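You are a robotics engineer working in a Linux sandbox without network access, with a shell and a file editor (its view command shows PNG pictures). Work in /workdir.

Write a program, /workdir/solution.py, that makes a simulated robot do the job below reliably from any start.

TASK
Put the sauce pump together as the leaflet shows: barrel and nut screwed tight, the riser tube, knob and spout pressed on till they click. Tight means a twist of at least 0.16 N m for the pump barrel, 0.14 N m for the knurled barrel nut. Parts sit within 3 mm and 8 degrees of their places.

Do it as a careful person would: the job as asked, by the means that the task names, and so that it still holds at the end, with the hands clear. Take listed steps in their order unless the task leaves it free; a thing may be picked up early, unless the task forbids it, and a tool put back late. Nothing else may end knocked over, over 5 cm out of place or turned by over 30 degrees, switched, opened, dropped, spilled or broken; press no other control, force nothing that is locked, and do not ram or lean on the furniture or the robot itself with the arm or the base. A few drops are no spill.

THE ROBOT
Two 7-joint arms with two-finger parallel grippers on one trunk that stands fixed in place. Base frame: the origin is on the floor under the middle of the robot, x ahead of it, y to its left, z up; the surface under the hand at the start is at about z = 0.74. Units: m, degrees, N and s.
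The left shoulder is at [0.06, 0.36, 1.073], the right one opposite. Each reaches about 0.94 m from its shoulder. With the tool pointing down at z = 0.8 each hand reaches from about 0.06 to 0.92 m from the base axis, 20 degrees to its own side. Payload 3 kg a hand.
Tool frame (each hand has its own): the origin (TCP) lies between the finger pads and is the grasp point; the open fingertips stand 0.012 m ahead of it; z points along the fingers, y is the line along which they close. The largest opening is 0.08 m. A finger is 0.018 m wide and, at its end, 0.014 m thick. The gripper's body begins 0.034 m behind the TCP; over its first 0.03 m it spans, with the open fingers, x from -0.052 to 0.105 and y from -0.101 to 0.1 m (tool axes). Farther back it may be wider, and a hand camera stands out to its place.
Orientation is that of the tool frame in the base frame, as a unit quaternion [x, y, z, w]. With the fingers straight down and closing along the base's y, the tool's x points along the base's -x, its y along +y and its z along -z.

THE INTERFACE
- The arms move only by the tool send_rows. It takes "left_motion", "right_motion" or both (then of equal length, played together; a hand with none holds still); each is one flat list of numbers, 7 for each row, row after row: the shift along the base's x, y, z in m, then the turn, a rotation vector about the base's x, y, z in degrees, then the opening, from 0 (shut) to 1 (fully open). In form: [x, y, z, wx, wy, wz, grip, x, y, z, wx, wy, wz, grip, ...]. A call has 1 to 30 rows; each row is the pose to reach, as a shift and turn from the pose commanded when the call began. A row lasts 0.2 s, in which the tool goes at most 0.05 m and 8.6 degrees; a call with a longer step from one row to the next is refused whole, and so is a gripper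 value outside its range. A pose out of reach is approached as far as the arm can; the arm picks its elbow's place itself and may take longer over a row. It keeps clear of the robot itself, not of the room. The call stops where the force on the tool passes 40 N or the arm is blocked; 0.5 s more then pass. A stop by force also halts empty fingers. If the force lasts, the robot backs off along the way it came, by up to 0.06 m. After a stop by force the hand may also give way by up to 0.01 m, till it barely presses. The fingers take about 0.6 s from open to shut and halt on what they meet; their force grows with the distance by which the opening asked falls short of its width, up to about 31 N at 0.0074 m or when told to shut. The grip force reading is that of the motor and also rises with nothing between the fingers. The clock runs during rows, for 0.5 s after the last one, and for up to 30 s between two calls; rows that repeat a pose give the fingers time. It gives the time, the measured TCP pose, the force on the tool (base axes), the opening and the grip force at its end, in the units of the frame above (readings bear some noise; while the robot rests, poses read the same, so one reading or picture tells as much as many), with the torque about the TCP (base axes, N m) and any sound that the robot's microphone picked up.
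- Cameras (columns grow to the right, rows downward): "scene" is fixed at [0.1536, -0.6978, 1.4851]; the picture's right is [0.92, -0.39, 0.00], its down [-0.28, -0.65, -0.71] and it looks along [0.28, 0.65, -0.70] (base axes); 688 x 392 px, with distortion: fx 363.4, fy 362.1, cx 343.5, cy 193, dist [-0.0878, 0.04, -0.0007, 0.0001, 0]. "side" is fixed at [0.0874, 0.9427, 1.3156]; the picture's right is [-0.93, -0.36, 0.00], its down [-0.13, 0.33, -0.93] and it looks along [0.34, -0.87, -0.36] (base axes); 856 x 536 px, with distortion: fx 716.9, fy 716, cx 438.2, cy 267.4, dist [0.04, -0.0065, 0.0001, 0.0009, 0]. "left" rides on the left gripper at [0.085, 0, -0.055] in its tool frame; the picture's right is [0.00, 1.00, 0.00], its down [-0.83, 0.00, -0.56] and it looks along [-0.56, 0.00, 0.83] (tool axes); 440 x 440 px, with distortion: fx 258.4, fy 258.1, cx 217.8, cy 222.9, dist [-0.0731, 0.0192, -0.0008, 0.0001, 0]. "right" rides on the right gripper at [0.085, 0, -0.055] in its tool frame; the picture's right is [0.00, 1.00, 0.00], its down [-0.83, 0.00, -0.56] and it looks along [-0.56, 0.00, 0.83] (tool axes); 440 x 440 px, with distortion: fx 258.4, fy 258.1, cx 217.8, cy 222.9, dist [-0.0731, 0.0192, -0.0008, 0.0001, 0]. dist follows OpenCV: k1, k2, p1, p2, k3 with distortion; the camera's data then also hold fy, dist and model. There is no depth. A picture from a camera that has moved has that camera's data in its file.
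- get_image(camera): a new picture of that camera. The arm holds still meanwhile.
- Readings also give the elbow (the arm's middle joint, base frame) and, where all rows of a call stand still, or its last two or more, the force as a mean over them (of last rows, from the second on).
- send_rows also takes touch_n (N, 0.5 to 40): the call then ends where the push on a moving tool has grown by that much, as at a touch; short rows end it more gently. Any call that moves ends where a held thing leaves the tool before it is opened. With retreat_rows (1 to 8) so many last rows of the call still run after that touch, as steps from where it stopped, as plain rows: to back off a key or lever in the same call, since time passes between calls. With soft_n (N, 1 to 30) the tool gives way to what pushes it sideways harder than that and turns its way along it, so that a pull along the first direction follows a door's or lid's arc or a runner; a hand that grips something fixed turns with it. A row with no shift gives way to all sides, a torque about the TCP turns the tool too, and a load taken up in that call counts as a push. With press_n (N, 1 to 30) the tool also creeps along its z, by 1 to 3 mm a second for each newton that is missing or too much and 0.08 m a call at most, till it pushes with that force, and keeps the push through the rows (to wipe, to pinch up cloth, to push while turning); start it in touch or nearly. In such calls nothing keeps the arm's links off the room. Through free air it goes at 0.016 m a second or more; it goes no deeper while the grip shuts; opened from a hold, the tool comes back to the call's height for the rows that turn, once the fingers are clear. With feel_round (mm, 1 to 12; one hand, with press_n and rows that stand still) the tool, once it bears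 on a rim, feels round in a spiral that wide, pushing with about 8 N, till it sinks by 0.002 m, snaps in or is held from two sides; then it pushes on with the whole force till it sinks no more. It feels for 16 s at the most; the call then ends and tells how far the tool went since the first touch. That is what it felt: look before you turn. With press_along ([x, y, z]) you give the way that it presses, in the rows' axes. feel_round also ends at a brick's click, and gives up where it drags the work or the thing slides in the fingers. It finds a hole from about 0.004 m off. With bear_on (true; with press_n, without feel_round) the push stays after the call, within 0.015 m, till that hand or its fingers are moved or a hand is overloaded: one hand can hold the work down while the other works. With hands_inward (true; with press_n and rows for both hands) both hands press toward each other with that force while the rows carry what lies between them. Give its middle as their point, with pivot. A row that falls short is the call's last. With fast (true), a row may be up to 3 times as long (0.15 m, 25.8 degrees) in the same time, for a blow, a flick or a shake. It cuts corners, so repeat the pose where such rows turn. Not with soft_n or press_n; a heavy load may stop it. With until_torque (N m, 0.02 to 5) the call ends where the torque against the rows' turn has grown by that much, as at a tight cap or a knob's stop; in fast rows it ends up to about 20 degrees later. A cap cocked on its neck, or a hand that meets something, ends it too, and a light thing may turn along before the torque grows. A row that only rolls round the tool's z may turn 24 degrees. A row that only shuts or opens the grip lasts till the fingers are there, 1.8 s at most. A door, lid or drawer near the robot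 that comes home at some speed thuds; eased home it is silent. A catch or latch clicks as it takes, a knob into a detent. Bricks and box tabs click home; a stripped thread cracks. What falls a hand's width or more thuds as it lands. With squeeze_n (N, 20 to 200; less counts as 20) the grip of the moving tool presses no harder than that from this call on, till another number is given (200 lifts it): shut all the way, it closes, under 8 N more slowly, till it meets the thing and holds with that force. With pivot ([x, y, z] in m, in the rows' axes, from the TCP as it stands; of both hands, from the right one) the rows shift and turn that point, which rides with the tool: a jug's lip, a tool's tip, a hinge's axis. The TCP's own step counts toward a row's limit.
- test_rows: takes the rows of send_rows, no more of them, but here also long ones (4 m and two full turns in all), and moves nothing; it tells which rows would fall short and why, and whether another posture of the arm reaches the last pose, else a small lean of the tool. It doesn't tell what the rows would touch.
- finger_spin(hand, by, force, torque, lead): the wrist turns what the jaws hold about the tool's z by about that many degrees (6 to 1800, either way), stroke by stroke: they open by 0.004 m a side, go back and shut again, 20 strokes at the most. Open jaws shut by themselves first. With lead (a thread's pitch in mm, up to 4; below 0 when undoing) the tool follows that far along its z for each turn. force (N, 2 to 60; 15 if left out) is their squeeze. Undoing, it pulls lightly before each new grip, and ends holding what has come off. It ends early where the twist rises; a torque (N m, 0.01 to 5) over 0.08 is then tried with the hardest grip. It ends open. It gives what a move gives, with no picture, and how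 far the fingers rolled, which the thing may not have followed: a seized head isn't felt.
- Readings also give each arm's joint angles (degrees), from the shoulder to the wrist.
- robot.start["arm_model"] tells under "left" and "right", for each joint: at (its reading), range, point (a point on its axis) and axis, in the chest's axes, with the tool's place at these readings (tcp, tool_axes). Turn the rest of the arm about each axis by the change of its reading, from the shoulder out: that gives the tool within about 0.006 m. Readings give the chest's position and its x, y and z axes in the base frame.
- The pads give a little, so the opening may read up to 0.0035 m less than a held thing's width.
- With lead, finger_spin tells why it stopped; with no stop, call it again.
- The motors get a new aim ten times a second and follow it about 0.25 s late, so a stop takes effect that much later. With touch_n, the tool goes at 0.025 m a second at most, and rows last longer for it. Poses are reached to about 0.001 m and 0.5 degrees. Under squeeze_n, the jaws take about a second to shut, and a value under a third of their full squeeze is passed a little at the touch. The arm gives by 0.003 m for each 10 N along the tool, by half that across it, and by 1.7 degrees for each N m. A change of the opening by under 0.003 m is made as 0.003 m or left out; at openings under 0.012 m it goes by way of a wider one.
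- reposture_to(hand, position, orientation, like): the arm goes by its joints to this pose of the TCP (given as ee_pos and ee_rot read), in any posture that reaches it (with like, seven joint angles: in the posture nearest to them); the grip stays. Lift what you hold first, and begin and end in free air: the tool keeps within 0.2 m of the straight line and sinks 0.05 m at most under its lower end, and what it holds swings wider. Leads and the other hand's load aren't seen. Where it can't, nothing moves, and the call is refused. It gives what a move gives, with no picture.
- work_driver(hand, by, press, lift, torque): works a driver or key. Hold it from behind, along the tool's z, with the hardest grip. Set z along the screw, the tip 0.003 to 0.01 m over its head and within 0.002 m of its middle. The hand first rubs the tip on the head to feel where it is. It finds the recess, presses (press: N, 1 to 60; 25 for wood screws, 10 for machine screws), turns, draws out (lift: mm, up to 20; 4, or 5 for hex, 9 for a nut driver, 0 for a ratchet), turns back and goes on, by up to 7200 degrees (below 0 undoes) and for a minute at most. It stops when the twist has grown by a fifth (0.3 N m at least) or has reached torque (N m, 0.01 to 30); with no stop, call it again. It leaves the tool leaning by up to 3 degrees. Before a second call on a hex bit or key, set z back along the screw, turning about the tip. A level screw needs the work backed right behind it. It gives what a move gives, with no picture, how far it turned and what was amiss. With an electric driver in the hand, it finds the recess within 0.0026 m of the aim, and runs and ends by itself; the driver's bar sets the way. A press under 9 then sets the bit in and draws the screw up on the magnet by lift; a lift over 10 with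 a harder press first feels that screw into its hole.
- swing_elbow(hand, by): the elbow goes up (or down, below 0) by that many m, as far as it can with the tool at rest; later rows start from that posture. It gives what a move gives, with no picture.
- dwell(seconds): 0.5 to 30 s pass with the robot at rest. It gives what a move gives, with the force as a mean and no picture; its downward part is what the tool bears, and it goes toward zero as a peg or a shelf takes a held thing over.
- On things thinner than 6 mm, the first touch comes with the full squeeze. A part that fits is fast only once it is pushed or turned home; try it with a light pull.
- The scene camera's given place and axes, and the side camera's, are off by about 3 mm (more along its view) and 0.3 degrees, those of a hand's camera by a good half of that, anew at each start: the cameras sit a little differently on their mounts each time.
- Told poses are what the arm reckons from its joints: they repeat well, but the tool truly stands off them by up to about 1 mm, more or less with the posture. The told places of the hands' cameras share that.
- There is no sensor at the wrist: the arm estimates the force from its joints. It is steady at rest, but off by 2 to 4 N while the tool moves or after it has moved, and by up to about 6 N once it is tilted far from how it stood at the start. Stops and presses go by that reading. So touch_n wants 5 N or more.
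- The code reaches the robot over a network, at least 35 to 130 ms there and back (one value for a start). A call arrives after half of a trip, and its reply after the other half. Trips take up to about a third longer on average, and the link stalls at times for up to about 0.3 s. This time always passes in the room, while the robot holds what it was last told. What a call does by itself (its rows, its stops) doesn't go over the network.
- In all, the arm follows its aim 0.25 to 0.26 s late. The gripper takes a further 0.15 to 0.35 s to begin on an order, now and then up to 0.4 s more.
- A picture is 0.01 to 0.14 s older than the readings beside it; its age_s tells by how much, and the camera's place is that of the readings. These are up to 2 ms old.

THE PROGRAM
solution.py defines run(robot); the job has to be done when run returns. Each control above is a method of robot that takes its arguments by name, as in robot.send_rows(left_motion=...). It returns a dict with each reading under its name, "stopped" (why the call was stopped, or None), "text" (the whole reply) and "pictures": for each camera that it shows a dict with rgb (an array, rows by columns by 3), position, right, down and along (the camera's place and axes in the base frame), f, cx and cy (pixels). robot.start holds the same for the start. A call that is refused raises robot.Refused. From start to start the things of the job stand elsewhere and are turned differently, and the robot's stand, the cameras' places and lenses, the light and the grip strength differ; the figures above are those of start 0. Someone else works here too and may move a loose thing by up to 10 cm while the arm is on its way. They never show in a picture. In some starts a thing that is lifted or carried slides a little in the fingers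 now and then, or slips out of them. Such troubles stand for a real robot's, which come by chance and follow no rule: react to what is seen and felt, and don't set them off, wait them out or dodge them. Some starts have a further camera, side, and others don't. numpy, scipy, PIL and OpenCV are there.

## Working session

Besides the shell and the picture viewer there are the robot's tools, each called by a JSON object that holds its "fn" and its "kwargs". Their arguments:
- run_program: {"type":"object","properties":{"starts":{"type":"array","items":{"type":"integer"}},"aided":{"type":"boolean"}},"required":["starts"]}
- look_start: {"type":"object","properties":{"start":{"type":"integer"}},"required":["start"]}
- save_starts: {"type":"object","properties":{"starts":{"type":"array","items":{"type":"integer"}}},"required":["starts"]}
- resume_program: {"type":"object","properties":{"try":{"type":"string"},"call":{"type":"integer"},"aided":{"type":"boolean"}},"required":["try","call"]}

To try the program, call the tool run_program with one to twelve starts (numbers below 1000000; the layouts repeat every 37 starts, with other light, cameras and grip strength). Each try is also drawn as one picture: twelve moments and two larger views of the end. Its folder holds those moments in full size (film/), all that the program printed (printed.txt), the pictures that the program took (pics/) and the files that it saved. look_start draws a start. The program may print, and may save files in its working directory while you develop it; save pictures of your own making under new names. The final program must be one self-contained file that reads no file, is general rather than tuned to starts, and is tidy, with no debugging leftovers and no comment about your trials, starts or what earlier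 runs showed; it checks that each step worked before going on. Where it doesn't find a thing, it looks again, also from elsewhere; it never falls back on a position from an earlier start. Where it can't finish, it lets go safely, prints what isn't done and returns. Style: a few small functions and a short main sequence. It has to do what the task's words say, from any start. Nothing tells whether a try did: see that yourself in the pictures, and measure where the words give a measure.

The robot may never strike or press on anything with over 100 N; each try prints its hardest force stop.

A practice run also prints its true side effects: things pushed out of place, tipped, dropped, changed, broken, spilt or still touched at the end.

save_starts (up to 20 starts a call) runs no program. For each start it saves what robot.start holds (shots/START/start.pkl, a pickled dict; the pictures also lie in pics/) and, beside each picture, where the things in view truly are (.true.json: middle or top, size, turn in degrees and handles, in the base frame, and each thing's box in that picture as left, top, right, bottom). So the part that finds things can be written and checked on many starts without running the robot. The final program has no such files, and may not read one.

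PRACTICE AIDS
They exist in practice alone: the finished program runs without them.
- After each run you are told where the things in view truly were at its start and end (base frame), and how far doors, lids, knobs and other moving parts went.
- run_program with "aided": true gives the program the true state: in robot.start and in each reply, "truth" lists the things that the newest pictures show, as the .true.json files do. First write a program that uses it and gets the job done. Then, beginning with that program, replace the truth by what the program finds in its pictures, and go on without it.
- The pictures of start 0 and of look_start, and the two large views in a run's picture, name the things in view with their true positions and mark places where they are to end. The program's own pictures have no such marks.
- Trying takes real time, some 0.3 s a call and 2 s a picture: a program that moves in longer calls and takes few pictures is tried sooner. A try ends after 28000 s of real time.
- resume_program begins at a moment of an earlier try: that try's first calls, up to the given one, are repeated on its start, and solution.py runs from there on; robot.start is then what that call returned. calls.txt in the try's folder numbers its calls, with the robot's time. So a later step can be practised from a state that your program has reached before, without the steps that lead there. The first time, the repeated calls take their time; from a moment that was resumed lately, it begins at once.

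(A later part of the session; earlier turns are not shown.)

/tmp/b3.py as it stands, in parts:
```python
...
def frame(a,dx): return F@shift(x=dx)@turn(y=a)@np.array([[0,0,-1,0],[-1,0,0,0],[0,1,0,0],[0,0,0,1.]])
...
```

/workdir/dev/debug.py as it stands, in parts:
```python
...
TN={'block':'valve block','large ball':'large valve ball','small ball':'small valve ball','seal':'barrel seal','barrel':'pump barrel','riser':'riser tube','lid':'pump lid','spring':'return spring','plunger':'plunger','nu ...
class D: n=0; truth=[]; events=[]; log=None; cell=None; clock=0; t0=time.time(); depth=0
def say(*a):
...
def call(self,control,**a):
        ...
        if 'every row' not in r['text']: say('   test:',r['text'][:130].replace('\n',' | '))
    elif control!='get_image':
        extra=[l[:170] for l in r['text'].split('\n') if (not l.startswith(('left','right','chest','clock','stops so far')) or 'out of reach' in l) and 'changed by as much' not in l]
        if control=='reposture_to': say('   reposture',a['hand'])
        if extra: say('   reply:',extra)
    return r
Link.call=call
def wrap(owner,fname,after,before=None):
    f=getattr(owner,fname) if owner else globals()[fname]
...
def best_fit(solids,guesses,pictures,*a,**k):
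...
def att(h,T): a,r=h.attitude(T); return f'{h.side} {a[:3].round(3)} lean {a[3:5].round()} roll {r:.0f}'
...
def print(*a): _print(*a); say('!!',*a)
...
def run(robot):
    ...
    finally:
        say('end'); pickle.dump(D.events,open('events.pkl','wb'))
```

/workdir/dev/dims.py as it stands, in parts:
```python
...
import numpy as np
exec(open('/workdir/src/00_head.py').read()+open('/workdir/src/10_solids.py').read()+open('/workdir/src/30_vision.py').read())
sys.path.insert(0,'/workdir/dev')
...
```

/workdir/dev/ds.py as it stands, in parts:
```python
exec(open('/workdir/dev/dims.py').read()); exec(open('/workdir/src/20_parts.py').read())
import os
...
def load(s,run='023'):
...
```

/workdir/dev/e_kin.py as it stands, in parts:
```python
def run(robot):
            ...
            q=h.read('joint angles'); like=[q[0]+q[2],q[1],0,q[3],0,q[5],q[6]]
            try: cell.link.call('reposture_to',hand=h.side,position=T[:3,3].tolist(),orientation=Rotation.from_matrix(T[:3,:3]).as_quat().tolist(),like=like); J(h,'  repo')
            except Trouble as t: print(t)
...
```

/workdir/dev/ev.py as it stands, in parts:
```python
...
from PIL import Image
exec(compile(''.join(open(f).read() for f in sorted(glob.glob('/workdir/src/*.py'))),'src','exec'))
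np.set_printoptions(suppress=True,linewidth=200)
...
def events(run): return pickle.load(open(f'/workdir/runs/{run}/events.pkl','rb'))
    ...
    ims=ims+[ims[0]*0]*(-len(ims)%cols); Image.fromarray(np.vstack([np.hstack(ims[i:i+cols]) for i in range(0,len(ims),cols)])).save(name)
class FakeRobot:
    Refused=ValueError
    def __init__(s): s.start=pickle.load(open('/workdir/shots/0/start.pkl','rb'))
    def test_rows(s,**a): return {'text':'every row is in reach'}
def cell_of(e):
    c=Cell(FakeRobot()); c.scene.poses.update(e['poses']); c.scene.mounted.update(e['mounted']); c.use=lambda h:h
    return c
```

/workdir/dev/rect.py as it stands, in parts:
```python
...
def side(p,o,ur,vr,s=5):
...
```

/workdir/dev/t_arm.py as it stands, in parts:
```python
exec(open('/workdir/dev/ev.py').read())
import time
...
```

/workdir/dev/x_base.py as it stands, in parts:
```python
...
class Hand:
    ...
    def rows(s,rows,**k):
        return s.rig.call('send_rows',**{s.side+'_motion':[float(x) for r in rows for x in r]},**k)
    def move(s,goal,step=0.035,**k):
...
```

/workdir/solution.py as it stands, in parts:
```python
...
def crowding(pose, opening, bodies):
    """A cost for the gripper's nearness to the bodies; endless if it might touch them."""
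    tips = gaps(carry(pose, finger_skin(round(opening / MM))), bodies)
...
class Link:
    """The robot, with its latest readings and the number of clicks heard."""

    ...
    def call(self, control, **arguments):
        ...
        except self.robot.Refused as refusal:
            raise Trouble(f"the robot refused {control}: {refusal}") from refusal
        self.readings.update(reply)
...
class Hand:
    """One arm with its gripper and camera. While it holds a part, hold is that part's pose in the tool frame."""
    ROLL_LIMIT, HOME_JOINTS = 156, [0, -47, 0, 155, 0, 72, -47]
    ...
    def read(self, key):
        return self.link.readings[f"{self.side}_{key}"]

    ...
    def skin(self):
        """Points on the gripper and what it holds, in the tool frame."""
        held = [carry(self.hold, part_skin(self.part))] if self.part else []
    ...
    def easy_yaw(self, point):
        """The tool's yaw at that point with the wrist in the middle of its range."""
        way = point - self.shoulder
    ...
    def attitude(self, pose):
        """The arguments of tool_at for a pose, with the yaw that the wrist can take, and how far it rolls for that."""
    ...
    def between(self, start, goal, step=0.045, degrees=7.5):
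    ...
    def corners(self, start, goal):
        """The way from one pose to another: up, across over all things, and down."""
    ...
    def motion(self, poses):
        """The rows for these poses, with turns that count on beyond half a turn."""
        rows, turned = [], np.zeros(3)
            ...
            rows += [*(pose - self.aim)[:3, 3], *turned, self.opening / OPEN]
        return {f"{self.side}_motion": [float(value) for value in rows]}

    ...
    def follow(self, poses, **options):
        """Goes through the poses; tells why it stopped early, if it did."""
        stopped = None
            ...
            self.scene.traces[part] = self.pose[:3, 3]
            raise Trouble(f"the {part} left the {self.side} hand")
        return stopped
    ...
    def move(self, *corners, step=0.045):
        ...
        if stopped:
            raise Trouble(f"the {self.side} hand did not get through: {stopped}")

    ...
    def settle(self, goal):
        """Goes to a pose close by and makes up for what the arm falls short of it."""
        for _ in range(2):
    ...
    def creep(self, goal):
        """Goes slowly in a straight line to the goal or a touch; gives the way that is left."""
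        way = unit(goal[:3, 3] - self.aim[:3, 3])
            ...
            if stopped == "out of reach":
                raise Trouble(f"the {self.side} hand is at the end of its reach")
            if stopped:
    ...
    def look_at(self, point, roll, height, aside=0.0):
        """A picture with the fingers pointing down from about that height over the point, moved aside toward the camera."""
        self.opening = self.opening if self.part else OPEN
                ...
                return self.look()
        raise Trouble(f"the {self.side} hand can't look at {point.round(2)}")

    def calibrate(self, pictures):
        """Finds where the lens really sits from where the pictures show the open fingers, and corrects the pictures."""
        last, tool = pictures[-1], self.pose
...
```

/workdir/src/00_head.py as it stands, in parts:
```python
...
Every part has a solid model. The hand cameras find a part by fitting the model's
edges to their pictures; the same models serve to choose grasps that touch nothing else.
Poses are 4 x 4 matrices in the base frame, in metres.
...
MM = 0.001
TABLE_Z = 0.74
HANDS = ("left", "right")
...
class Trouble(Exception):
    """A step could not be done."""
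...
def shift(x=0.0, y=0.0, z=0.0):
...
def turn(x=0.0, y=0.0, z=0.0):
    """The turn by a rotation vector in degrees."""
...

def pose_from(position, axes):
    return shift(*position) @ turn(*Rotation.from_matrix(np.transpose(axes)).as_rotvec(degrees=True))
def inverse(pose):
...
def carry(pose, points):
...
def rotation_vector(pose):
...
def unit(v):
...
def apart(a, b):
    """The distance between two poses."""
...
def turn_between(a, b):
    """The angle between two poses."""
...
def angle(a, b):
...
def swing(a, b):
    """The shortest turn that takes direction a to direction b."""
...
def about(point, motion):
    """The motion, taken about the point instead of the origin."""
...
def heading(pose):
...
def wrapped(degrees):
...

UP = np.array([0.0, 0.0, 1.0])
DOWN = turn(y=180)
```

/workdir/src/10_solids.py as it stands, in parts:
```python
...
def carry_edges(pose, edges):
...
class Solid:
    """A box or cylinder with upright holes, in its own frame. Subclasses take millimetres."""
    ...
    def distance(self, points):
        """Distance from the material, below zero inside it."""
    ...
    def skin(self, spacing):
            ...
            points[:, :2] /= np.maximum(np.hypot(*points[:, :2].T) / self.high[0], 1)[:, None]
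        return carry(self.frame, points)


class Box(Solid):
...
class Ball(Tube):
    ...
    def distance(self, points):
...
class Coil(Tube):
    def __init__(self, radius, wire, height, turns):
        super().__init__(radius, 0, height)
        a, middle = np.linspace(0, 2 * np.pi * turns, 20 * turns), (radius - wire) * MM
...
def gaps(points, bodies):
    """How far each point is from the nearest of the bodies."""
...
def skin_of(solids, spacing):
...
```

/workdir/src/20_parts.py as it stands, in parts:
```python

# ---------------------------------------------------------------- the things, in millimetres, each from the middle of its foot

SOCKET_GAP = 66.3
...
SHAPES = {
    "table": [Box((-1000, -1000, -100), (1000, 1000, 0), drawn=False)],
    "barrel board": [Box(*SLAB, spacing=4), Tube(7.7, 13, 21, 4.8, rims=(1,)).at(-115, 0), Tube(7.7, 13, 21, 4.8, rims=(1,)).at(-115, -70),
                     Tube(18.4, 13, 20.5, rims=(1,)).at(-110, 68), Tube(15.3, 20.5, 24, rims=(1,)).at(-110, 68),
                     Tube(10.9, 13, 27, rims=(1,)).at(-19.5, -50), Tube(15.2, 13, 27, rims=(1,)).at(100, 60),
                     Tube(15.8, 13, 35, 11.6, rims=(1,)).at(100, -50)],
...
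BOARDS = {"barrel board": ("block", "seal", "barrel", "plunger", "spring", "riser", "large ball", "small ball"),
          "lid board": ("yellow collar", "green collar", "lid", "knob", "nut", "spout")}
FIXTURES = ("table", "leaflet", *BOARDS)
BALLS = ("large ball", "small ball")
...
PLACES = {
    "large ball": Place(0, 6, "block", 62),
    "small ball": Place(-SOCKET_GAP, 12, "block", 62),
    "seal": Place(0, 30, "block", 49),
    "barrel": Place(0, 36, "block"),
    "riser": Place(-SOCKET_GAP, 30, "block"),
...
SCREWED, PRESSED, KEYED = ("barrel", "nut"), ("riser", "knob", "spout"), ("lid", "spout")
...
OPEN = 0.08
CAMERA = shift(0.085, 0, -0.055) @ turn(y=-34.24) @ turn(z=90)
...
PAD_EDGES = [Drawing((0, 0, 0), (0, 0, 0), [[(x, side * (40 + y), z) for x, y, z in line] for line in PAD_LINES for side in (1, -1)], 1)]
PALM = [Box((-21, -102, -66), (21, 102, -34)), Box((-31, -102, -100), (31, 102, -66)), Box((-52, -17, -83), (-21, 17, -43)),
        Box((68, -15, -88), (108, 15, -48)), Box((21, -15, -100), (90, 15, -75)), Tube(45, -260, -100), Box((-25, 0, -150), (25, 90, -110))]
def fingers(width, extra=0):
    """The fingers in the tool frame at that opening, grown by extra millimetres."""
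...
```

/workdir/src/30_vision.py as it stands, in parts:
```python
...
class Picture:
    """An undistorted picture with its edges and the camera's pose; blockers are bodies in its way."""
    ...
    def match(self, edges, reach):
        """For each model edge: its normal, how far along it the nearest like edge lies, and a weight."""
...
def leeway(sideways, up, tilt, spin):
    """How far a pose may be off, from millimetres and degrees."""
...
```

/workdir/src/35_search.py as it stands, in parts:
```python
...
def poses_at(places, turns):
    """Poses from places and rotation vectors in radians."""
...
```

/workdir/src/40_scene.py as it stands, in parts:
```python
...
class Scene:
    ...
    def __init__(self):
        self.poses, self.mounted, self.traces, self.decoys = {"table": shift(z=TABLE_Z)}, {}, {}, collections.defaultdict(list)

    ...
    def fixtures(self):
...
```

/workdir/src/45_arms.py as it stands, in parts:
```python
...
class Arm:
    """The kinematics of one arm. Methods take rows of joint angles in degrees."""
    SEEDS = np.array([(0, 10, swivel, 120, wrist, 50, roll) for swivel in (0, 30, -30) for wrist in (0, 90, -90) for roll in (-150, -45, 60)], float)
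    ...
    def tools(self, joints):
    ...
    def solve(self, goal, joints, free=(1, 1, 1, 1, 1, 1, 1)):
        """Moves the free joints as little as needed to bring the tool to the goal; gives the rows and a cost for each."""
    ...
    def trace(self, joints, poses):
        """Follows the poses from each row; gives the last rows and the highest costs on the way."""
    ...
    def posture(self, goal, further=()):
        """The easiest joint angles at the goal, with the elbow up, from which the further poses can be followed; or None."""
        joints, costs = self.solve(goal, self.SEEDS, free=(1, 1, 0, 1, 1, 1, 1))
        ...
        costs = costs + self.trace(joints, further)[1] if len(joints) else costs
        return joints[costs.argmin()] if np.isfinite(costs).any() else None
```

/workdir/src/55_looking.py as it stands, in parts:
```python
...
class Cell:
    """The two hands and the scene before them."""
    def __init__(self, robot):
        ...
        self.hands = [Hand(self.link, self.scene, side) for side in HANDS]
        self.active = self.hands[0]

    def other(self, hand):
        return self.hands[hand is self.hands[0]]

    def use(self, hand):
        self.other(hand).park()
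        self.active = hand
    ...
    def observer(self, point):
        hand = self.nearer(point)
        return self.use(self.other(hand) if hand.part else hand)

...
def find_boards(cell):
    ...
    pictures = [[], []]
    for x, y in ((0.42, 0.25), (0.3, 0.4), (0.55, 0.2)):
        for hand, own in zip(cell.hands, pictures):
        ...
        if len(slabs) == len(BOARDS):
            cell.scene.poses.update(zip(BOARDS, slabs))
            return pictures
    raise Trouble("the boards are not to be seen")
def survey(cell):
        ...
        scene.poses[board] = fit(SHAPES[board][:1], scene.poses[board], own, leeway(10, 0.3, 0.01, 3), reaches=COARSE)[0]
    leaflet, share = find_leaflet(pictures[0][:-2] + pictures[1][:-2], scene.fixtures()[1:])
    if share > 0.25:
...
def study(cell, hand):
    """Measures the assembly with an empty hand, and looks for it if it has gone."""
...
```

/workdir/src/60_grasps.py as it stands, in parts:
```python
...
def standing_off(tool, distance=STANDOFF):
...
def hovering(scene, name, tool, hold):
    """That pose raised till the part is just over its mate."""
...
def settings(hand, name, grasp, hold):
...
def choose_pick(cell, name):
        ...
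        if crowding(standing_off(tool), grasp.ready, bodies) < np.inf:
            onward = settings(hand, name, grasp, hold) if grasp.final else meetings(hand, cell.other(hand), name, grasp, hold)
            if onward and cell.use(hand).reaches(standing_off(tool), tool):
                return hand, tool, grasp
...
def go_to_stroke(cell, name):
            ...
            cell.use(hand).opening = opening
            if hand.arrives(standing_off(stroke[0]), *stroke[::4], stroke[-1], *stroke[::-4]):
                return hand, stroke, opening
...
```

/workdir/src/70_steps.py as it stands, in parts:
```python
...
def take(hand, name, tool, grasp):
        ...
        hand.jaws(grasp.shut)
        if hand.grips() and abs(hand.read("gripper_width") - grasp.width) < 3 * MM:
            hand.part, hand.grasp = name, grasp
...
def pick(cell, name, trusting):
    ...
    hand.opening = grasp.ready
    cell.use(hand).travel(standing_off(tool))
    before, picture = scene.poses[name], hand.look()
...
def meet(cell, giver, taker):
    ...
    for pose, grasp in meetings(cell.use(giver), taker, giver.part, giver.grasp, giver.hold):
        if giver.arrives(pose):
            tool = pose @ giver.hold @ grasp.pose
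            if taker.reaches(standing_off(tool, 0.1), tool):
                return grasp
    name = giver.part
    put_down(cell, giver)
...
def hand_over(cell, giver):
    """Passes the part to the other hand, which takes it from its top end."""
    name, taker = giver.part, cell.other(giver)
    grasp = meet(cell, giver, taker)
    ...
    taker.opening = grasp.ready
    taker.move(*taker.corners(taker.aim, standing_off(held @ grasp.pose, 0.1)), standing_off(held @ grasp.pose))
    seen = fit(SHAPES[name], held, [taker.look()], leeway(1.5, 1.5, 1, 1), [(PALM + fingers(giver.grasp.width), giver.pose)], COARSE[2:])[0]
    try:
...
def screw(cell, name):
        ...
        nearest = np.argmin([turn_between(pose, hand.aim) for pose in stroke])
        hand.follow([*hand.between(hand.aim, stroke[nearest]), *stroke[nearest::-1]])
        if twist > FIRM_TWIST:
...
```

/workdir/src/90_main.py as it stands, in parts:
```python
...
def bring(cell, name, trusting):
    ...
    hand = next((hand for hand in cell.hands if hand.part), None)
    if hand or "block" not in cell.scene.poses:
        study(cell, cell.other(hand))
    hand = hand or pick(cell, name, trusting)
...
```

```bash
cd /workdir; cat > src/50_hands.py <<'E'


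# ---------------------------------------------------------------- the hands

PALM_SKIN = skin_of(PALM, 7 * MM)


def tool_at(x, y, z, yaw=0.0):
    return shift(x, y, z) @ turn(z=yaw) @ DOWN


@functools.lru_cache(None)
def finger_skin(millimetres):
    return skin_of(fingers(millimetres * MM), 3 * MM)


@functools.lru_cache(None)
def part_skin(name):
    return skin_of(SHAPES[name], 6 * MM)


def crowding(pose, opening, bodies):
    """A cost for the gripper's nearness to the bodies; endless if it might touch them."""
    tips = gaps(carry(pose, finger_skin(round(opening / MM))), bodies)
    if tips.min() < 1 * MM:
        return np.inf
    palm = gaps(carry(pose, PALM_SKIN), bodies).min()
    return np.exp(-tips / (4 * MM)).sum() / 10 + 6 * np.exp(-palm / (5 * MM)) if palm > 2.5 * MM else np.inf


class Link:
    """The robot, with its latest readings and the number of clicks heard."""

    def __init__(self, robot):
        self.robot, self.readings, self.clicks = robot, dict(robot.start), 0

    def call(self, control, **arguments):
        try:
            reply = getattr(self.robot, control)(**arguments)
        except self.robot.Refused as refusal:
            raise Trouble(f"the robot refused {control}: {refusal}") from refusal
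        self.readings.update(reply)
        self.clicks += any(sound in str(reply.get("heard")) for sound in ("snap", "click"))
        return reply


class Hand:
    """One arm with its gripper and camera. While it holds a part, hold is that part's pose in the tool frame."""

    def __init__(self, link, scene, side):
        self.link, self.scene, self.side, self.arm = link, scene, side, Arm(link.readings, side)
        self.sign, self.shoulder = 1 if side == "left" else -1, self.arm.points[0]
        self.aim, self.opening, self.lens, self.failures = self.pose, OPEN, CAMERA[:3, 3], []
        self.other = self.part = self.grasp = self.hold = None

    def read(self, key):
        return self.link.readings[f"{self.side}_{key}"]

    @property
    def pose(self):
        return poses_at([self.read("ee_pos")], [Rotation.from_quat(self.read("ee_rot")).as_rotvec()])[0]

    @property
    def joints(self):
        return np.array([self.read("joint angles")])

    def bodies(self):
        """The gripper and what it holds."""
        held = [(SHAPES[self.part], self.pose @ self.hold)] if self.part else []
        return [(PALM + fingers(self.read("gripper_width")), self.pose), *held]

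    def skin(self):
        """Points on the gripper and what it holds, in the tool frame."""
        held = [carry(self.hold, part_skin(self.part))] if self.part else []
        return np.vstack([PALM_SKIN, finger_skin(round(max(self.opening, self.read("gripper_width")) / MM)), *held])

    def easy_yaw(self, point):
        """The tool's yaw at that point with the wrist in the middle of its range."""
        way = point - self.shoulder
        return np.degrees(np.arctan2(way[1], way[0])) - 45 * self.sign

    def strain(self, pose):
        """A rough cost for how awkward a pose is for the arm, and for being like one in which something went wrong."""
        wrist = carry(pose, -0.2 * UP)
        roll = wrapped(heading(swing(pose[:3, 2], -UP) @ pose @ DOWN) - self.easy_yaw(wrist))
        cost = (roll / 130) ** 4 + angle(pose[:3, 2], -UP) / 30 + np.exp((abs(np.linalg.norm(wrist - self.shoulder) - 0.52) - 0.2) / 0.04)
        return cost + 2 * sum(apart(pose, failure) < 0.1 and turn_between(pose, failure) < 20 for failure in self.failures)

    def motion(self, poses):
        """The rows for these poses, with turns that count on beyond half a turn."""
        rows, turned = [], np.zeros(3)
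        for pose in poses:
            short = rotation_vector(pose @ inverse(self.aim))
            turned = min((short, short - 360 * unit(short)), key=lambda vector: np.linalg.norm(vector - turned))
            rows += [*(pose - self.aim)[:3, 3], *turned, self.opening / OPEN]
        return {f"{self.side}_motion": [float(value) for value in rows]}

    def check_grip(self):
        if self.part and not self.grips():
            part, self.part = self.part, None
            self.scene.traces[part] = self.pose[:3, 3]
            raise Trouble(f"the {part} left the {self.side} hand")

    def follow(self, poses, **options):
        """Goes through the poses; tells why it stopped early, if it did."""
        stopped = None
        while poses and not stopped:
            turned = np.cumsum([turn_between(a, b) for a, b in zip([self.aim, *poses], poses[:30])])
            now, poses = poses[:sum(turned < 175)], poses[sum(turned < 175):]
            reply = self.link.call("send_rows", **self.motion(now), **options)
            stopped = reply["stopped"] or ("out of reach" if "out of reach" in reply["text"] else None)
            self.aim = self.pose if stopped or "press_n" in options else now[-1]
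        self.check_grip()
        return stopped

    def move(self, *corners, step=0.045):
        """Goes through free air in straight lines."""
        stopped = self.follow(lines(self.aim, *corners, step=step))
        if stopped:
            raise Trouble(f"the {self.side} hand did not get through: {stopped}")

    def reposture(self, goal, joints):
        """Goes through free air by the joints."""
        place = {"position": goal[:3, 3].tolist(), "orientation": Rotation.from_matrix(goal[:3, :3]).as_quat().tolist()}
        stopped = self.link.call("reposture_to", hand=self.side, like=joints.tolist(), **place)["stopped"]
        self.aim = self.pose
        self.check_grip()
        if stopped:
            raise Trouble(f"the {self.side} arm did not get through: {stopped}")

    def reaches(self, goal, *further):
        return self.arm.posture(goal, lines(goal, *further)) is not None

    def arrives(self, goal, *further):
        """Goes up, across over all things and down to the goal, if the arm can go on from there through the further poses.
        It crosses in a straight line where that leaves the elbow well placed. Balls, which bounce, are carried low and slowly."""
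        posture, ball = self.arm.posture(goal, lines(goal, *further)), self.part in BALLS
        if posture is None:
            return False
        skin, bodies = self.skin()[::3], self.scene.bodies() + self.other.bodies()
        level = TABLE_Z + 0.04 if ball else self.scene.level()
        for height in level - min((skin @ pose[2, :3]).min() for pose in (self.aim, goal)) + np.arange(0, 0.3, 0.02):
            first, last = (shift(z=max(0, height - pose[2, 3])) @ pose for pose in (self.aim, goal))
            start, end = self.arm.trace(self.joints, lines(self.aim, first))[0], self.arm.trace(posture, lines(goal, last))[0]
            reached, cost = self.arm.trace(start, lines(first, last))
            straight = cost[0] < np.inf and abs(reached - end).max() < 20
            crossing = [first, *lines(first, last)] if straight else self.arm.tools(np.linspace(start[0], end[0], 20))
            points = np.vstack([carry(pose, skin) for pose in crossing])
            if points[:, 2].min() > level - 15 * MM and gaps(points, bodies).min() > 15 * MM:
                if not straight:
                    self.move(first)
                    self.reposture(last, end[0])
                self.move(*[first, last] * bool(straight), goal, step=0.012 if ball else 0.045)
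                return True
        return False

    def travel(self, goal, *further):
        if not self.arrives(goal, *further):
            raise Trouble(f"the {self.side} hand has no way to {goal[:3, 3].round(2)}")

    def settle(self, goal):
        """Goes to a pose close by and makes up for what the arm falls short of it."""
        for _ in range(2):
            self.aim = self.pose
            if apart(self.aim, goal) > 0.3 * MM or turn_between(self.aim, goal) > 0.3:
                self.move(goal)

    def creep(self, goal):
        """Goes slowly in a straight line to the goal or a touch; gives the way that is left."""
        way = unit(goal[:3, 3] - self.aim[:3, 3])
        while True:
            before = self.pose
            stopped = self.follow(lines(self.aim, goal, step=2.5 * MM), touch_n=6)
            left = (goal - self.pose)[:3, 3] @ way
            if stopped == "out of reach":
                raise Trouble(f"the {self.side} hand is at the end of its reach")
            if stopped:
                self.aim = shift(*-left * way) @ goal
            if not stopped or apart(before, self.pose) < 1 * MM or left < 0.5 * MM:
                return left

    def jaws(self, opening):
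        self.opening = opening
        self.follow([self.aim])

    def grips(self):
        return abs(self.read("gripper_width") - self.opening) > 1.5 * MM

    def release(self, opening):
        self.part = None
        self.jaws(opening)

    def park(self):
        """Takes the hand out of the way."""
        home = tool_at(0.36, 0.4 * self.sign, 1.1, yaw=-45 * self.sign)
        if apart(self.aim, home) > 0.01:
            self.travel(home)

    def look(self):
        data = self.link.call("get_image", camera=self.side)["pictures"][self.side]
        camera = pose_from(carry(self.pose, self.lens), [data["right"], data["down"], data["along"]])
        return Picture(data, camera, [(fingers(self.read("gripper_width"), 1.5), self.pose)])

    def look_at(self, point, roll, height, aside=0.0):
        """A picture with the fingers pointing down from about that height over the point, moved aside toward the camera."""
        self.opening = self.opening if self.part else OPEN
        inward = unit((self.shoulder - point) * (1, 1, 0))
        for nearer, higher in itertools.product((0, 0.05, 0.1, 0.2), np.arange(0, 0.2, 0.01)):
            place = point + (height + higher) * UP + nearer * inward
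            pose = tool_at(*place, yaw=self.easy_yaw(place) + roll) @ shift(x=aside)
            if gaps(carry(pose, self.skin()), self.scene.bodies()).min() > 20 * MM and self.arrives(pose):
                return self.look()
        raise Trouble(f"the {self.side} hand can't look at {point.round(2)}")

    def calibrate(self, pictures):
        """Finds where the lens really sits from where the pictures show the open fingers, and corrects the pictures."""
        last, tool = pictures[-1], self.pose
        data = {"rgb": np.mean([picture.image for picture in pictures], 0), "f": last.focal, "cx": last.centre[0], "cy": last.centre[1]}
        blend = Picture(data, inverse(tool) @ last.pose)
        guesses = [shift(*np.array(offset) * MM) for offset in itertools.product(range(-6, 7), range(-5, 6), range(-4, 5, 2))]
        guesses.sort(key=lambda guess: -blend.match(carry_edges(guess, PAD_EDGES[0].edges), 1.5)[2].sum())
        offset = best_fit(PAD_EDGES, guesses[:4], [blend], leeway(2, 2, 0.01, 0.01))[0][:3, 3]
        self.lens = self.lens - offset
        for picture in pictures:
            picture.pose = picture.pose @ shift(*-offset @ CAMERA[:3, :3])
E
python3 - <<'E'
def sub(f,*pairs):
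    p='/workdir/src/'+f; s=open(p).read()
    for a,b in pairs:
        assert s.count(a)==1,(f,a,s.count(a)); s=s.replace(a,b)
    open(p,'w').write(s)
sub('00_head.py',('''UP = np.array([0.0, 0.0, 1.0])''','''def lines(*corners, step=0.045):
    """Poses a row apart that lead in straight lines from the first corner through the others, and come to rest at each."""
    poses = []
    for start, end in zip(corners, corners[1:]):
        count = int(np.ceil(max(apart(start, end) / step, turn_between(start, end) / 7.5) - 0.01))
        way, spin = (end - start)[:3, 3], rotation_vector(end @ inverse(start))
        poses += [shift(*way * share) @ about(start[:3, 3], turn(*spin * share)) @ start for share in np.linspace(0, 1, count + 1)[1:]] + [end] * (count > 0)
    return poses


UP = np.array([0.0, 0.0, 1.0])'''))
sub('10_solids.py',('''        return carry(self.frame, points)
''','''        return carry(self.frame, points[Solid.distance(self, points) < 0.1 * MM])
'''),('super().__init__(radius, 0, height)','super().__init__(radius, 0, height, radius - 2 * wire)'))
sub('20_parts.py',('''    "table": [Box((-1000, -1000, -100), (1000, 1000, 0), drawn=False)],
''','''    "table": [Box((-225, -430, -100), (600, 1200, 0), drawn=False)],
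    "wall": [Box((-1000, -1430, 0), (1000, -430, 1000), drawn=False)],
'''),('FIXTURES = ("table", "leaflet", *BOARDS)','FIXTURES = ("table", "wall", "leaflet", *BOARDS)'),
('each from the middle of its foot','each from the middle of its foot\n# The table and the wall at its end are given from the middle of the lid board.'))
sub('40_scene.py',('{"table": shift(z=TABLE_Z)}, {}, {}','{}, {}, {}'))
sub('45_arms.py',('return joints[costs.argmin()] if','return joints[[costs.argmin()]] if'),('The easiest joint angles at the goal','The easiest row at the goal'))
sub('55_looking.py',('''        self.active = self.hands[0]

    def other(self, hand):
        return self.hands[hand is self.hands[0]]
''','''        self.hands[0].other, self.hands[1].other = self.hands[::-1]
        self.active = self.hands[0]
'''),('self.other(hand).park()','hand.other.park()'),('self.other(hand) if hand.part','hand.other if hand.part'),
('''            cell.scene.poses.update(zip(BOARDS, slabs))
''','''            cell.scene.poses.update(zip(BOARDS, slabs), table=slabs[1], wall=slabs[1])
'''),('(0.3, 0.4), (0.55, 0.2)','(0.32, 0.33), (0.55, 0.2)'),
('scene.fixtures()[1:])','[(SHAPES[board], scene.poses[board]) for board in BOARDS])'))
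sub('60_grasps.py',('cell.other(hand)','hand.other'),('cell.use(hand).reaches(standing_off(tool), tool)','hand.reaches(standing_off(tool), tool)'),
('if hand.arrives(standing_off(stroke[0]), *stroke[::4], stroke[-1], *stroke[::-4]):','if hand.arrives(standing_off(stroke[0]), *stroke, *stroke[::-1]):'))
sub('70_steps.py',('cell.use(hand).travel(standing_off(tool))','cell.use(hand).travel(standing_off(tool), tool)'),
('''        if giver.arrives(pose):
            tool = pose @ giver.hold @ grasp.pose
            if taker.reaches(standing_off(tool, 0.1), tool):
                return grasp
''','''        tool = pose @ giver.hold @ grasp.pose
        if taker.reaches(standing_off(tool, 0.1), tool) and giver.arrives(pose, standing_off(pose, 0.08)):
            return grasp
'''),('cell.other(giver)','giver.other'),
('''    taker.move(*taker.corners(taker.aim, standing_off(held @ grasp.pose, 0.1)), standing_off(held @ grasp.pose))
''','''    taker.travel(standing_off(held @ grasp.pose, 0.1), held @ grasp.pose)
    taker.move(standing_off(held @ grasp.pose))
'''),('[(PALM + fingers(giver.grasp.width), giver.pose)]','giver.bodies()[:1]'),
('hand.follow([*hand.between(hand.aim, stroke[nearest]), *stroke[nearest::-1]])','hand.follow(lines(hand.aim, stroke[nearest]) + stroke[nearest::-1])'))
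sub('90_main.py',('''    if hand or "block" not in cell.scene.poses:
        study(cell, cell.other(hand))''','''    if hand or "block" not in cell.scene.poses:
        study(cell, hand.other if hand else cell.active)'''))
E
grep -n "attitude\|between(\|passes\|\.way(\|corners(" src/*.py dev/debug.py | grep -v turn_between
```

```text
dev/debug.py:65:def att(h,T): a,r=h.attitude(T); return f'{h.side} {a[:3].round(3)} lean {a[3:5].round()} roll {r:.0f}'
```

```bash
cd /workdir; sed -i 's|/ 7.5) - 0.01))|/ 7.5) - 1e-4))|' src/00_head.py; python3 - <<'E'
p='/workdir/src/50_hands.py'; s=open(p).read()
s=s.replace('''["stopped"]
        self.aim = self.pose
''','''["stopped"]
        self.aim = self.pose if stopped else goal
''')
open(p,'w').write(s)
p='/workdir/dev/debug.py'; s=open(p).read()
s=s.replace("def att(h,T): a,r=h.attitude(T); return f'{h.side} {a[:3].round(3)} lean {a[3:5].round()} roll {r:.0f}'","def att(h,T): return f'{h.side} {T[:3,3].round(3)} lean {rotation_vector(swing(-UP,T[:3,2]))[:2].round()} yaw {heading(swing(T[:3,2],-UP)@T@DOWN):.0f}'")
s=s.replace("""if (not l.startswith(('left','right','chest','clock','stops so far')) or 'out of reach' in l) and 'changed by as much' not in l]""","""if (not l.startswith(('left','right','chest','clock','stops so far','hardest press')) or 'out of reach' in l) and 'changed by as much' not in l]""")
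s=s.replace("if control=='reposture_to': say('   reposture',a['hand'])","""if control=='reposture_to':
            d=np.abs(np.subtract(r[a['hand']+'_joint angles'],a['like'])).max(); D.repo+=1
            if d>8: say('   reposture off',a['hand'],np.round(a['like']),r[a['hand']+'_joint angles'])
        for sd in HANDS:
            if abs(r[sd+'_elbow'][1])>0.48 or abs(r[sd+'_joint angles'][2])>60: say('   POSTURE',sd,r[sd+'_joint angles'],r[sd+'_elbow'])""")
s=s.replace("class D: n=0;","class D: repo=0; n=0;").replace("say('end')","say('end; repostures',D.repo)")
open(p,'w').write(s)
E
ls runs/023_start0 runs/023_* -d | tr '\n' ' '; ls runs/023_start0; ls dev; sed -n 1,60p dev/truth.py; python3 -c "
import json,glob
print(json.dumps(json.load(open(glob.glob('/workdir/shots/8/pics/*scene.true.json')[0])))[:2500])"
```

```text
runs/023_start38 runs/023_start39 runs/023_start40 runs/023_start41 runs/023_start42 runs/023_start43 runs/023_start45 runs/023_start47 runs/023_start54 runs/023_start57 runs/023_start59 runs/023_start65 base0.py
d1.py
d2.py
d3.py
debug.py
dims.py
ds.py
e_kin.py
ev.py
fing.pkl
fing.py
go.sh
lib.py
mk.sh
pc.py
pk.py
rect.py
s1.py
s2.py
shapes0.py
sheet.py
t_arm.py
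truth.py
wall.py
x1.py
x10.py
x11.py
x12.py
x13.py
x14.py
x15.py
x2.py
x3.py
x4.py
x5.py
x6.py
x7.py
x8.py
x9.py
x_base.py
import json,glob,collections
def truth(s):
    out=[]
    for f in glob.glob(f'/workdir/shots/{s}/pics/*.true.json'):
        for t in json.load(open(f))['things']:
            if not any(o['name']==t['name'] and o['centre']==t['centre'] for o in out): out.append(t)
    return out
if __name__=='__main__':
    by=collections.defaultdict(list)
    import os
    for s in range(40):
        if not os.path.exists(f'/workdir/shots/{s}'): continue
        for t in truth(s): by[t['name']].append((s,t))
    for n,l in by.items():
        print(n, l[0][1]['size'])
        last=None
        for s,t in l:
            k=(t['centre'],t['yaw'],t['tilt'],t['foot_top_z'])
            if k!=last: print('  ',s,*k)
            last=k
{"time_s": 0.0, "things": [{"name": "valve block", "centre": [0.501, -0.017, 0.764], "size": [0.15, 0.1, 0.048], "yaw": -84.0, "tilt": 0, "foot_top_z": [0.74, 0.788], "box": [248, 201, 315, 240]}, {"name": "large valve ball", "centre": [0.39, 0.215, 0.771], "size": [0.022, 0.022, 0.022], "yaw": -90.0, "tilt": 0, "foot_top_z": [0.76, 0.782], "box": [381, 189, 390, 198]}, {"name": "small valve ball", "centre": [0.39, 0.145, 0.767], "size": [0.016, 0.016, 0.016], "yaw": -90.0, "tilt": 0, "foot_top_z": [0.759, 0.775], "box": [355, 186, 361, 193]}, {"name": "barrel seal", "centre": [0.395, 0.283, 0.764], "size": [0.04, 0.04, 0.006], "yaw": -90.0, "tilt": 0, "foot_top_z": [0.761, 0.767], "box": [405, 195, 422, 208]}, {"name": "pump lid", "centre": [0.605, -0.225, 0.772], "size": [0.15, 0.102, 0.014], "yaw": -90.0, "tilt": 0, "foot_top_z": [0.765, 0.779], "box": [140, 208, 220, 259]}, {"name": "return spring", "centre": [0.432, 0.175, 0.78], "size":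 [0.032, 0.032, 0.055], "yaw": 91.0, "tilt": 0, "foot_top_z": [0.753, 0.808], "box": [360, 190, 374, 214]}, {"name": "plunger", "centre": [0.326, 0.347, 0.794], "size": [0.033, 0.033, 0.108], "yaw": 1.0, "tilt": 0, "foot_top_z": [0.74, 0.848], "box": [434, 161, 450, 195]}, {"name": "portion collar", "centre": [0.499, -0.246, 0.759], "size": [0.03, 0.03, 0.012], "yaw": -160.0, "tilt": 0, "foot_top_z": [0.753, 0.765], "box": [187, 193, 201, 205]}, {"name": "portion collar", "centre": [0.34, -0.241, 0.753], "size": [0.03, 0.03, 0.012], "yaw": 145.0, "tilt": 35, "foot_top_z": [0.737, 0.77], "box": [215, 152, 227, 159]}, {"name": "pump barrel", "centre": [0.605, 0.275, 0.798], "size": [0.052, 0.052, 0.089], "yaw": -90.0, "tilt": 0, "foot_top_z": [0.753, 0.842], "box": [388, 250, 414, 288]}, {"name": "riser tube", "centre": [0.691, 0.18, 0.755], "size": [0.032, 0.032, 0.137], "yaw": 10.0, "tilt": 86, "foot_top_z": [0.729, 0.782], "box": [313, 299, 380, 315]}, {"name": "knurled barrel nut", "centre": [0.466, -0.159, 0.762], "size": [0.05, 0.05, 0.018], "yaw": 39.0, "tilt": 0, "foot_top_z": [0.753, 0.771], "box": [220, 184, 242, 204]}, {"name": "plunger knob", "centre": [0.339, -0.152, 0.76], "size": [0.038, 0.038, 0.024], "yaw": 171.0, "tilt": 34, "foot_top_z": [0.738, 0.782], "box": [244, 153, 258, 165]}, {"name": "sauce spout", "centre": [0.483, -0.39, 0.749], "size": [0.024, 0.104, 0.037], "yaw": 30.0, "tilt": 90, "foot_top_z": [0.734, 0.765], "box": [140, 169, 154, 204]}, {"name": "lid board", "centre": [0.505, -0.225, 0.ls: cannot access 'runs/023_start0': No such file or directory
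ls: cannot access 'runs/023_start0': No such file or directory
```

```bash
cd /workdir; python3 - <<'E'
p='/workdir/dev/ev.py'; s=open(p).read()
s=s[:s.index('class FakeRobot')]+'''class FakeRobot:
    """kinematics only"""
    Refused=ValueError
    def __init__(s):
        s.start=pickle.load(open('/workdir/shots/0/start.pkl','rb')); s.r=dict(s.start); s.arms={h:Arm(s.start,h) for h in HANDS}
        s.q={h:np.array([s.start[h+'_joint angles']]) for h in HANDS}; s.cmd={h:s.arms[h].tools(s.q[h])[0] for h in HANDS}; s.log=[]; s.t=0
    def reply(s,h,text=''):
        T=s.cmd[h]; s.r.update({h+'_ee_pos':T[:3,3],h+'_ee_rot':Rotation.from_matrix(T[:3,:3]).as_quat(),h+'_joint angles':s.q[h][0],'stopped':None,'text':text}); return dict(s.r)
    def send_rows(s,**a):
        h=[h for h in HANDS if h+'_motion' in a][0]; rows=np.reshape(a[h+'_motion'],(-1,7)); T0=s.cmd[h]; s.t+=0.5+0.2*len(rows)
        for r in rows:
            T=shift(*r[:3])@about(T0[:3,3],turn(*r[3:6]))@T0; s.q[h],c=s.arms[h].solve(T,s.q[h])
            if c[0]==np.inf: s.log.append(('awkward',h,s.q[h][0].round(),round(apart(s.arms[h].tools(s.q[h])[0],T)*1000)))
        s.cmd[h]=T; s.r[h+'_gripper_width']=max(rows[-1,6]*OPEN,s.held.get(h,0)); return s.reply(h)
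    held={}
    def reposture_to(s,hand,position,orientation,like):
        s.q[hand]=np.array([like]); s.cmd[hand]=poses_at([position],[Rotation.from_quat(orientation).as_rotvec()])[0]; s.t+=3; s.log.append(('repo',hand)); return s.reply(hand)
def add_room(s):
    s.poses['table']=s.poses['wall']=s.poses['lid board']
_scene_of=scene_of
def scene_of(e):
    s=_scene_of(e); add_room(s); return s
def cell_of(e):
    c=Cell(FakeRobot()); c.scene.poses.update(e['poses']); c.scene.mounted.update(e['mounted']); add_room(c.scene)
    return c
def att(h,T): return f'{h.side[0]} {T[:3,3].round(2)} lean {rotation_vector(swing(-UP,T[:3,2]))[:2].round()}'
'''
open(p,'w').write(s)
E
cat > dev/plan.py <<'E'
exec(open('/workdir/dev/ev.py').read())
import time
Hand.check_grip=lambda h:None
def dry(run,verbose):
    f=sorted(glob.glob(f'/workdir/runs/{run}/state_*.pkl'),key=lambda f:int(f.split('_')[-1][:-4]))[0]
    c=cell_of(pickle.load(open(f,'rb'))); s=c.scene; R=c.link.robot; out=[]
    for e in events(run):
        if e['kind']=='find' and e['span']<0.1 and e['result'][1]>0.36 and e['name'] not in ('barrel',) and apart(e['result'][0],s.poses.get(e['name'],np.eye(4)))<0.02: s.poses[e['name']]=e['result'][0]
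    for n in PLACES:
        t=time.time(); R.log=[]; msg=''
        try:
            if n not in s.poses: raise Trouble('not found')
            h,tool,g=choose_pick(c,n); h.opening=g.ready; c.use(h).travel(standing_off(tool),tool); h.move(tool)
            h.part,h.grasp,h.hold,h.opening=n,g,inverse(g.pose),g.shut; del s.poses[n]; h.move(shift(z=0.05)@h.aim); msg+=f'{att(h,tool)} c{g.cost:.1f} w{g.width*1000:.0f}'
            if not g.final:
                k=h.other; g=meet(c,h,k); T=h.aim@h.hold@g.pose; k.opening=g.ready; k.travel(standing_off(T,0.1),T); k.move(T); msg+=f' meet {att(h,h.aim)} {att(k,T)}'
                k.part,k.grasp,k.hold=n,g,inverse(g.pose); h.part=None; h.move(standing_off(h.aim,0.08)); h=c.use(k)
            for spin,tool in settings(h,n,h.grasp,h.hold):
                if h.arrives(hovering(s,n,tool,h.hold),shift(z=-0.015)@tool): break
            else: raise Trouble('cannot set')
            h.move(tool); h.part=None; s.poses[n]=s.place(n); h.move(shift(z=0.03)@h.aim)
            if n in SCREWED:
                h,st,op=go_to_stroke(c,n); h.move(st[0]); msg+=f' stroke {att(h,st[0])} {len(st)} {h.joints.round()}'
                for _ in range(8): h.follow(st[1:-2]); h.follow(st[-3::-1])
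                msg+=f' {h.joints.round()}'; h.move(standing_off(h.aim))
        except Trouble as tr: msg+=f' !!!! {tr}'
        for h in c.hands: h.part=None
        s.mounted[n]=inverse(s.poses['block'])@s.place(n); s.poses.pop(n,None)
        awk=[l for l in R.log if l[0]=='awkward']
        if verbose or '!!!!' in msg or awk: out.append(f'  {n} {msg} repo {len(R.log)-len(awk)} {time.time()-t:.1f}s {awk[:1]}')
    return f'{run} t={R.t:.0f}\n'+'\n'.join(out)
if __name__=='__main__':
    import multiprocessing as mp
    v=sys.argv[1]=='v'; runs=sys.argv[2:]
    with mp.Pool(2) as P:
        for o in P.starmap(dry,[(r,v) for r in runs]): print(o)
E
time python3 dev/plan.py v 027_start9 027_start17
```

```text
027_start9 t=396
  large ball l [0.44 0.06 0.78] lean [ 0. -0.] c0.0 w22 repo 0 1.4s []
  small ball l [ 0.44 -0.01  0.77] lean [-0.  0.] c0.0 w16 repo 0 1.3s []
  seal l [0.44 0.13 0.78] lean [-0.  0.] c0.0 w3 repo 0 1.0s []
  barrel l [0.65 0.13 0.84] lean [0. 0.] c0.0 w40 stroke l [ 0.47 -0.14  0.87] lean [-0. -0.] 36 [[ 63.  33. -13. 104.  10.  44.  51.]] [[ 63.  33. -13. 104.  10.  44.  51.]] repo 0 3.7s []
  riser l [0.65 0.06 0.77] lean [-3.  3.] c7.0 w22 meet l [0.58 0.   1.  ] lean [-45. -12.] r [ 0.57 -0.06  1.05] lean [ 45. -12.] repo 2 6.8s []
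  lid r [ 0.65 -0.38  0.78] lean [ 0. -0.] c0.0 w70 repo 0 0.2s []
  spring l [0.38 0.21 0.79] lean [-0.  0.] c0.0 w32 repo 1 2.3s []
  plunger l [0.54 0.12 0.84] lean [0. 0.] c0.0 w14 repo 0 2.0s []
  nut r [ 0.54 -0.31  0.77] lean [0. 0.] c0.7 w50 stroke r [ 0.47 -0.14  0.88] lean [-22. -38.] 24 [[ 24.   7.  12. 147. -85.  41. -40.]] [[ 26.   7.  10. 147. -85.  40. -40.]] repo 1 9.2s []
  yellow collar r [ 0.4  -0.39  0.77] lean [-0.  0.] c0.7 w29 repo 1 6.2s []
  green collar r [ 0.48 -0.4   0.77] lean [-0.  0.] c0.7 w29 repo 0 5.7s []
  knob r [ 0.47 -0.31  0.77] lean [15.  0.] c2.2 w38 repo 0 7.7s []
  spout r [ 0.51 -0.52  0.76] lean [-17. -15.] c7.1 w11 meet r [0.58 0.   1.05] lean [43.  1.] l [0.63 0.03 1.04] lean [-43.   1.] repo 1 3.2s []
027_start17 t=377
  large ball l [0.43 0.23 0.78] lean [-0. -0.] c0.0 w22 repo 0 1.3s []
  small ball l [0.43 0.16 0.77] lean [-0. -0.] c0.0 w16 repo 0 1.3s []
  seal l [0.44 0.3  0.78] lean [-0.  0.] c0.0 w3 repo 0 1.0s []
  barrel l [0.65 0.28 0.84] lean [0. 0.] c0.0 w40 stroke l [0.51 0.03 0.87] lean [0. 0.] 36 [[ 30.  20.   6. 125.  -3.  35.  57.]] [[ 32.  20.   4. 125.  -2.  35.  57.]] repo 0 3.7s []
  riser l [0.64 0.17 0.86] lean [-0. -0.] c0.0 w22 repo 1 2.2s []
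  lid r [ 0.65 -0.23  0.78] lean [0. 0.] c0.0 w70 repo 1 0.3s []
  spring l [0.56 0.19 0.8 ] lean [-0.  0.] c0.0 w32 repo 1 2.3s []
  plunger l [0.43 0.36 0.83] lean [0. 0.] c0.0 w14 repo 0 2.1s []
  nut r [ 0.54 -0.16  0.77] lean [0. 0.] c0.7 w50 stroke r [0.51 0.03 0.88] lean [  5. -44.] 18 [[  42.   21.   -1.  125. -102.   23.  -51.]] [[  51.   21.  -10.  125. -101.   20.  -50.]] repo 3 11.6s []
  yellow collar r [ 0.51 -0.24  0.77] lean [-0.  0.] c0.7 w29 repo 1 5.6s []
  green collar r [ 0.42 -0.25  0.77] lean [-0.  0.] c0.7 w29 repo 0 5.6s []
  knob r [ 0.44 -0.16  0.77] lean [ 0. -0.] c0.7 w38 repo 0 7.5s []
  spout r [ 0.54 -0.37  0.76] lean [-2. -3.] c6.7 w11 meet r [0.58 0.   1.08] lean [89. -6.] l [0.63 0.01 1.08] lean [-89.  -6.] repo 0 4.0s []
real	0m51.233s
user	1m38.709s
sys	0m0.161s
```

```bash
cd /workdir; time python3 dev/plan.py q 025_start{0,1,2,3} 027_start{4,5,6,7,8,10,11,12,28}
```

```text
025_start0 t=389
  spout r [ 0.4  -0.42  0.77] lean [ 0. -7.] c6.7 w11 meet r [0.58 0.   1.05] lean [ 45. -13.] l [0.64 0.02 1.07] lean [-45. -13.] repo 0 2.3s [('awkward', 'right', array([-10., -27.,   1., 170.,   3.,  30., -14.]), 0)]
025_start1 t=388
  spout  !!!! there is no way to grasp the spout repo 0 2.2s []
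025_start2 t=392
  nut r [ 0.55 -0.11  0.77] lean [-0. -0.] c0.7 w50 stroke l [0.54 0.07 0.88] lean [-24. -37.] 24 [[ 63.  22. -27. 126. 152.  11.  36.]] [[ 42.  20.  -9. 124. 164.   8.  18.]] repo 1 11.3s [('awkward', 'left', array([ 45.,  20., -11., 124., 162.,   8.,  20.]), 0)]
  yellow collar r [ 0.57 -0.18  0.77] lean [-0.  0.] c0.7 w29 repo 1 4.8s [('awkward', 'left', array([ 41.,   9.,  -7., 129., 161.,   2.,  20.]), 0)]
  spout r [ 0.4  -0.25  0.77] lean [ -9. -18.] c5.5 w11 meet r [0.58 0.   1.05] lean [ 26. -13.] l [0.63 0.03 1.06] lean [-26. -13.] repo 2 5.3s [('awkward', 'right', array([  86.,  -62.,  -65.,  165.,  -79.,   73., -206.]), 0)]
025_start3 t=307
  nut  !!!! there is no way to grasp the nut repo 0 0.0s []
027_start4 t=348
  small ball l [0.54 0.1  0.78] lean [-0.  0.] c0.0 w16 !!!! cannot set repo 0 1.1s []
  riser  !!!! there is no way to grasp the riser repo 0 1.8s []
  nut r [ 0.62 -0.21  0.77] lean [0. 0.] c0.7 w50 stroke r [ 0.63 -0.04  0.88] lean [ 12. -42.] 18 [[  23.   30.    3.  111. -122.    8.  -52.]] [[  56.   37.  -29.  101. -164.   -4.    7.]] repo 0 13.8s [('awkward', 'right', array([  85.,   63.,  -72.,  102., -103.,  -25.,  -15.]), 0)]
  yellow collar r [ 0.49 -0.28  0.76] lean [  0. -28.] c2.2 w29 repo 2 3.4s [('awkward', 'right', array([  66.,   29.,  -38.,  106., -164.,   -9.,    6.]), 0)]
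  spout r [ 0.54 -0.38  0.77] lean [  6. -17.] c5.5 w11 meet r [0.58 0.   1.05] lean [ 42. -13.] l [0.63 0.02 1.06] lean [-42. -13.] !!!! cannot set repo 2 3.9s []
027_start5 t=378
  yellow collar r [ 0.65 -0.29  0.77] lean [-0.  0.] c0.7 w29 repo 1 5.3s [('awkward', 'left', array([ 60.,  36.,  -8.,  99., 116., -31., 103.]), 0)]
  spout  !!!! there is no way to grasp the spout repo 0 1.6s []
027_start6 t=375
  nut r [ 0.66 -0.21  0.77] lean [ 0. -0.] c0.7 w50 stroke l [ 0.63 -0.03  0.88] lean [ -7. -43.] 18 [[  64.   49.  -26.   86.  147.  -17. -108.]] [[ 54.  45.  -7.  95. 102. -22. -70.]] repo 1 13.1s [('awkward', 'left', array([  66.,   50.,  -31.,   84.,  162.,  -17., -121.]), 0)]
  yellow collar r [ 0.47 -0.26  0.75] lean [-0.  0.] c0.7 w29 repo 1 3.9s [('awkward', 'left', array([ 47.,  33.,   3.,  96., 114., -30., -88.]), 0)]
027_start7 t=354
  large ball  !!!! there is no way to grasp the large ball repo 0 2.9s []
  small ball  !!!! there is no way to grasp the small ball repo 0 2.9s []
  riser  !!!! there is no way to grasp the riser repo 0 1.7s []
  green collar r [ 0.37 -0.38  0.75] lean [-0.  0.] c0.7 w29 repo 1 3.6s [('awkward', 'right', array([  7., -28., -13., 171., -10.,  37.,   8.]), 0)]
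027_start8 t=395
  riser  !!!! there is no way to grasp the riser repo 0 1.7s []
  plunger l [0.33 0.35 0.83] lean [ 2. 15.] c1.5 w14 repo 0 2.1s [('awkward', 'left', array([ 16., -13., -14., 170.,  -8.,  38.,   1.]), 0)]
  knob r [ 0.34 -0.15  0.76] lean [ -2. -34.] c0.7 w38 repo 2 4.0s [('awkward', 'right', array([ 45., -28.,  -6., 174., -75.,  26., -70.]), 4)]
027_start10 t=396
  riser  !!!! there is no way to grasp the riser repo 0 4.7s []
  spout r [ 0.53 -0.42  0.76] lean [ -7. -21.] c8.6 w11 meet r [0.58 0.   1.05] lean [ 47. -13.] l [0.63 0.03 1.06] lean [-47. -13.] repo 2 3.9s [('awkward', 'right', array([ 49., -28., -58., 149., -52.,  35.,  48.]), 0)]
027_start11 t=365
  small ball l [ 0.54 -0.01  0.78] lean [ 0. -0.] c0.0 w16 !!!! cannot set repo 0 1.3s []
  seal l [0.55 0.13 0.78] lean [0. 0.] c0.0 w3 !!!! cannot set repo 0 1.0s []
  riser  !!!! there is no way to grasp the riser repo 0 10.1s []
027_start12 t=359
  riser  !!!! there is no way to grasp the riser repo 0 2.0s []
  nut r [ 0.58 -0.22  0.77] lean [0. 0.] c0.7 w50 stroke l [ 0.57 -0.02  0.88] lean [ -3. -44.] 24 [[ 75.  44. -28. 102. 121. -19. -71.]] [[ -21.   50.   65.  121. -116.   56.  111.]] repo 2 8.9s [('awkward', 'left', array([-35.,  65.,  64., 120., -44.,  16., -42.]), 0)]
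  spout  !!!! there is no way to grasp the spout repo 0 5.9s []
027_start28 t=409
  nut r [ 0.52 -0.12  0.77] lean [0. 0.] c0.7 w50 stroke l [0.56 0.08 0.88] lean [-26. -35.] 24 [[  31.   21.    1.  121.  156.    7. -160.]] [[  20.   22.   11.  120.  164.    6. -172.]] repo 2 9.3s [('awkward', 'left', array([  22.,   22.,    9.,  120.,  163.,    6., -170.]), 0)]
real	4m59.269s
user	9m34.185s
sys	0m0.412s
```

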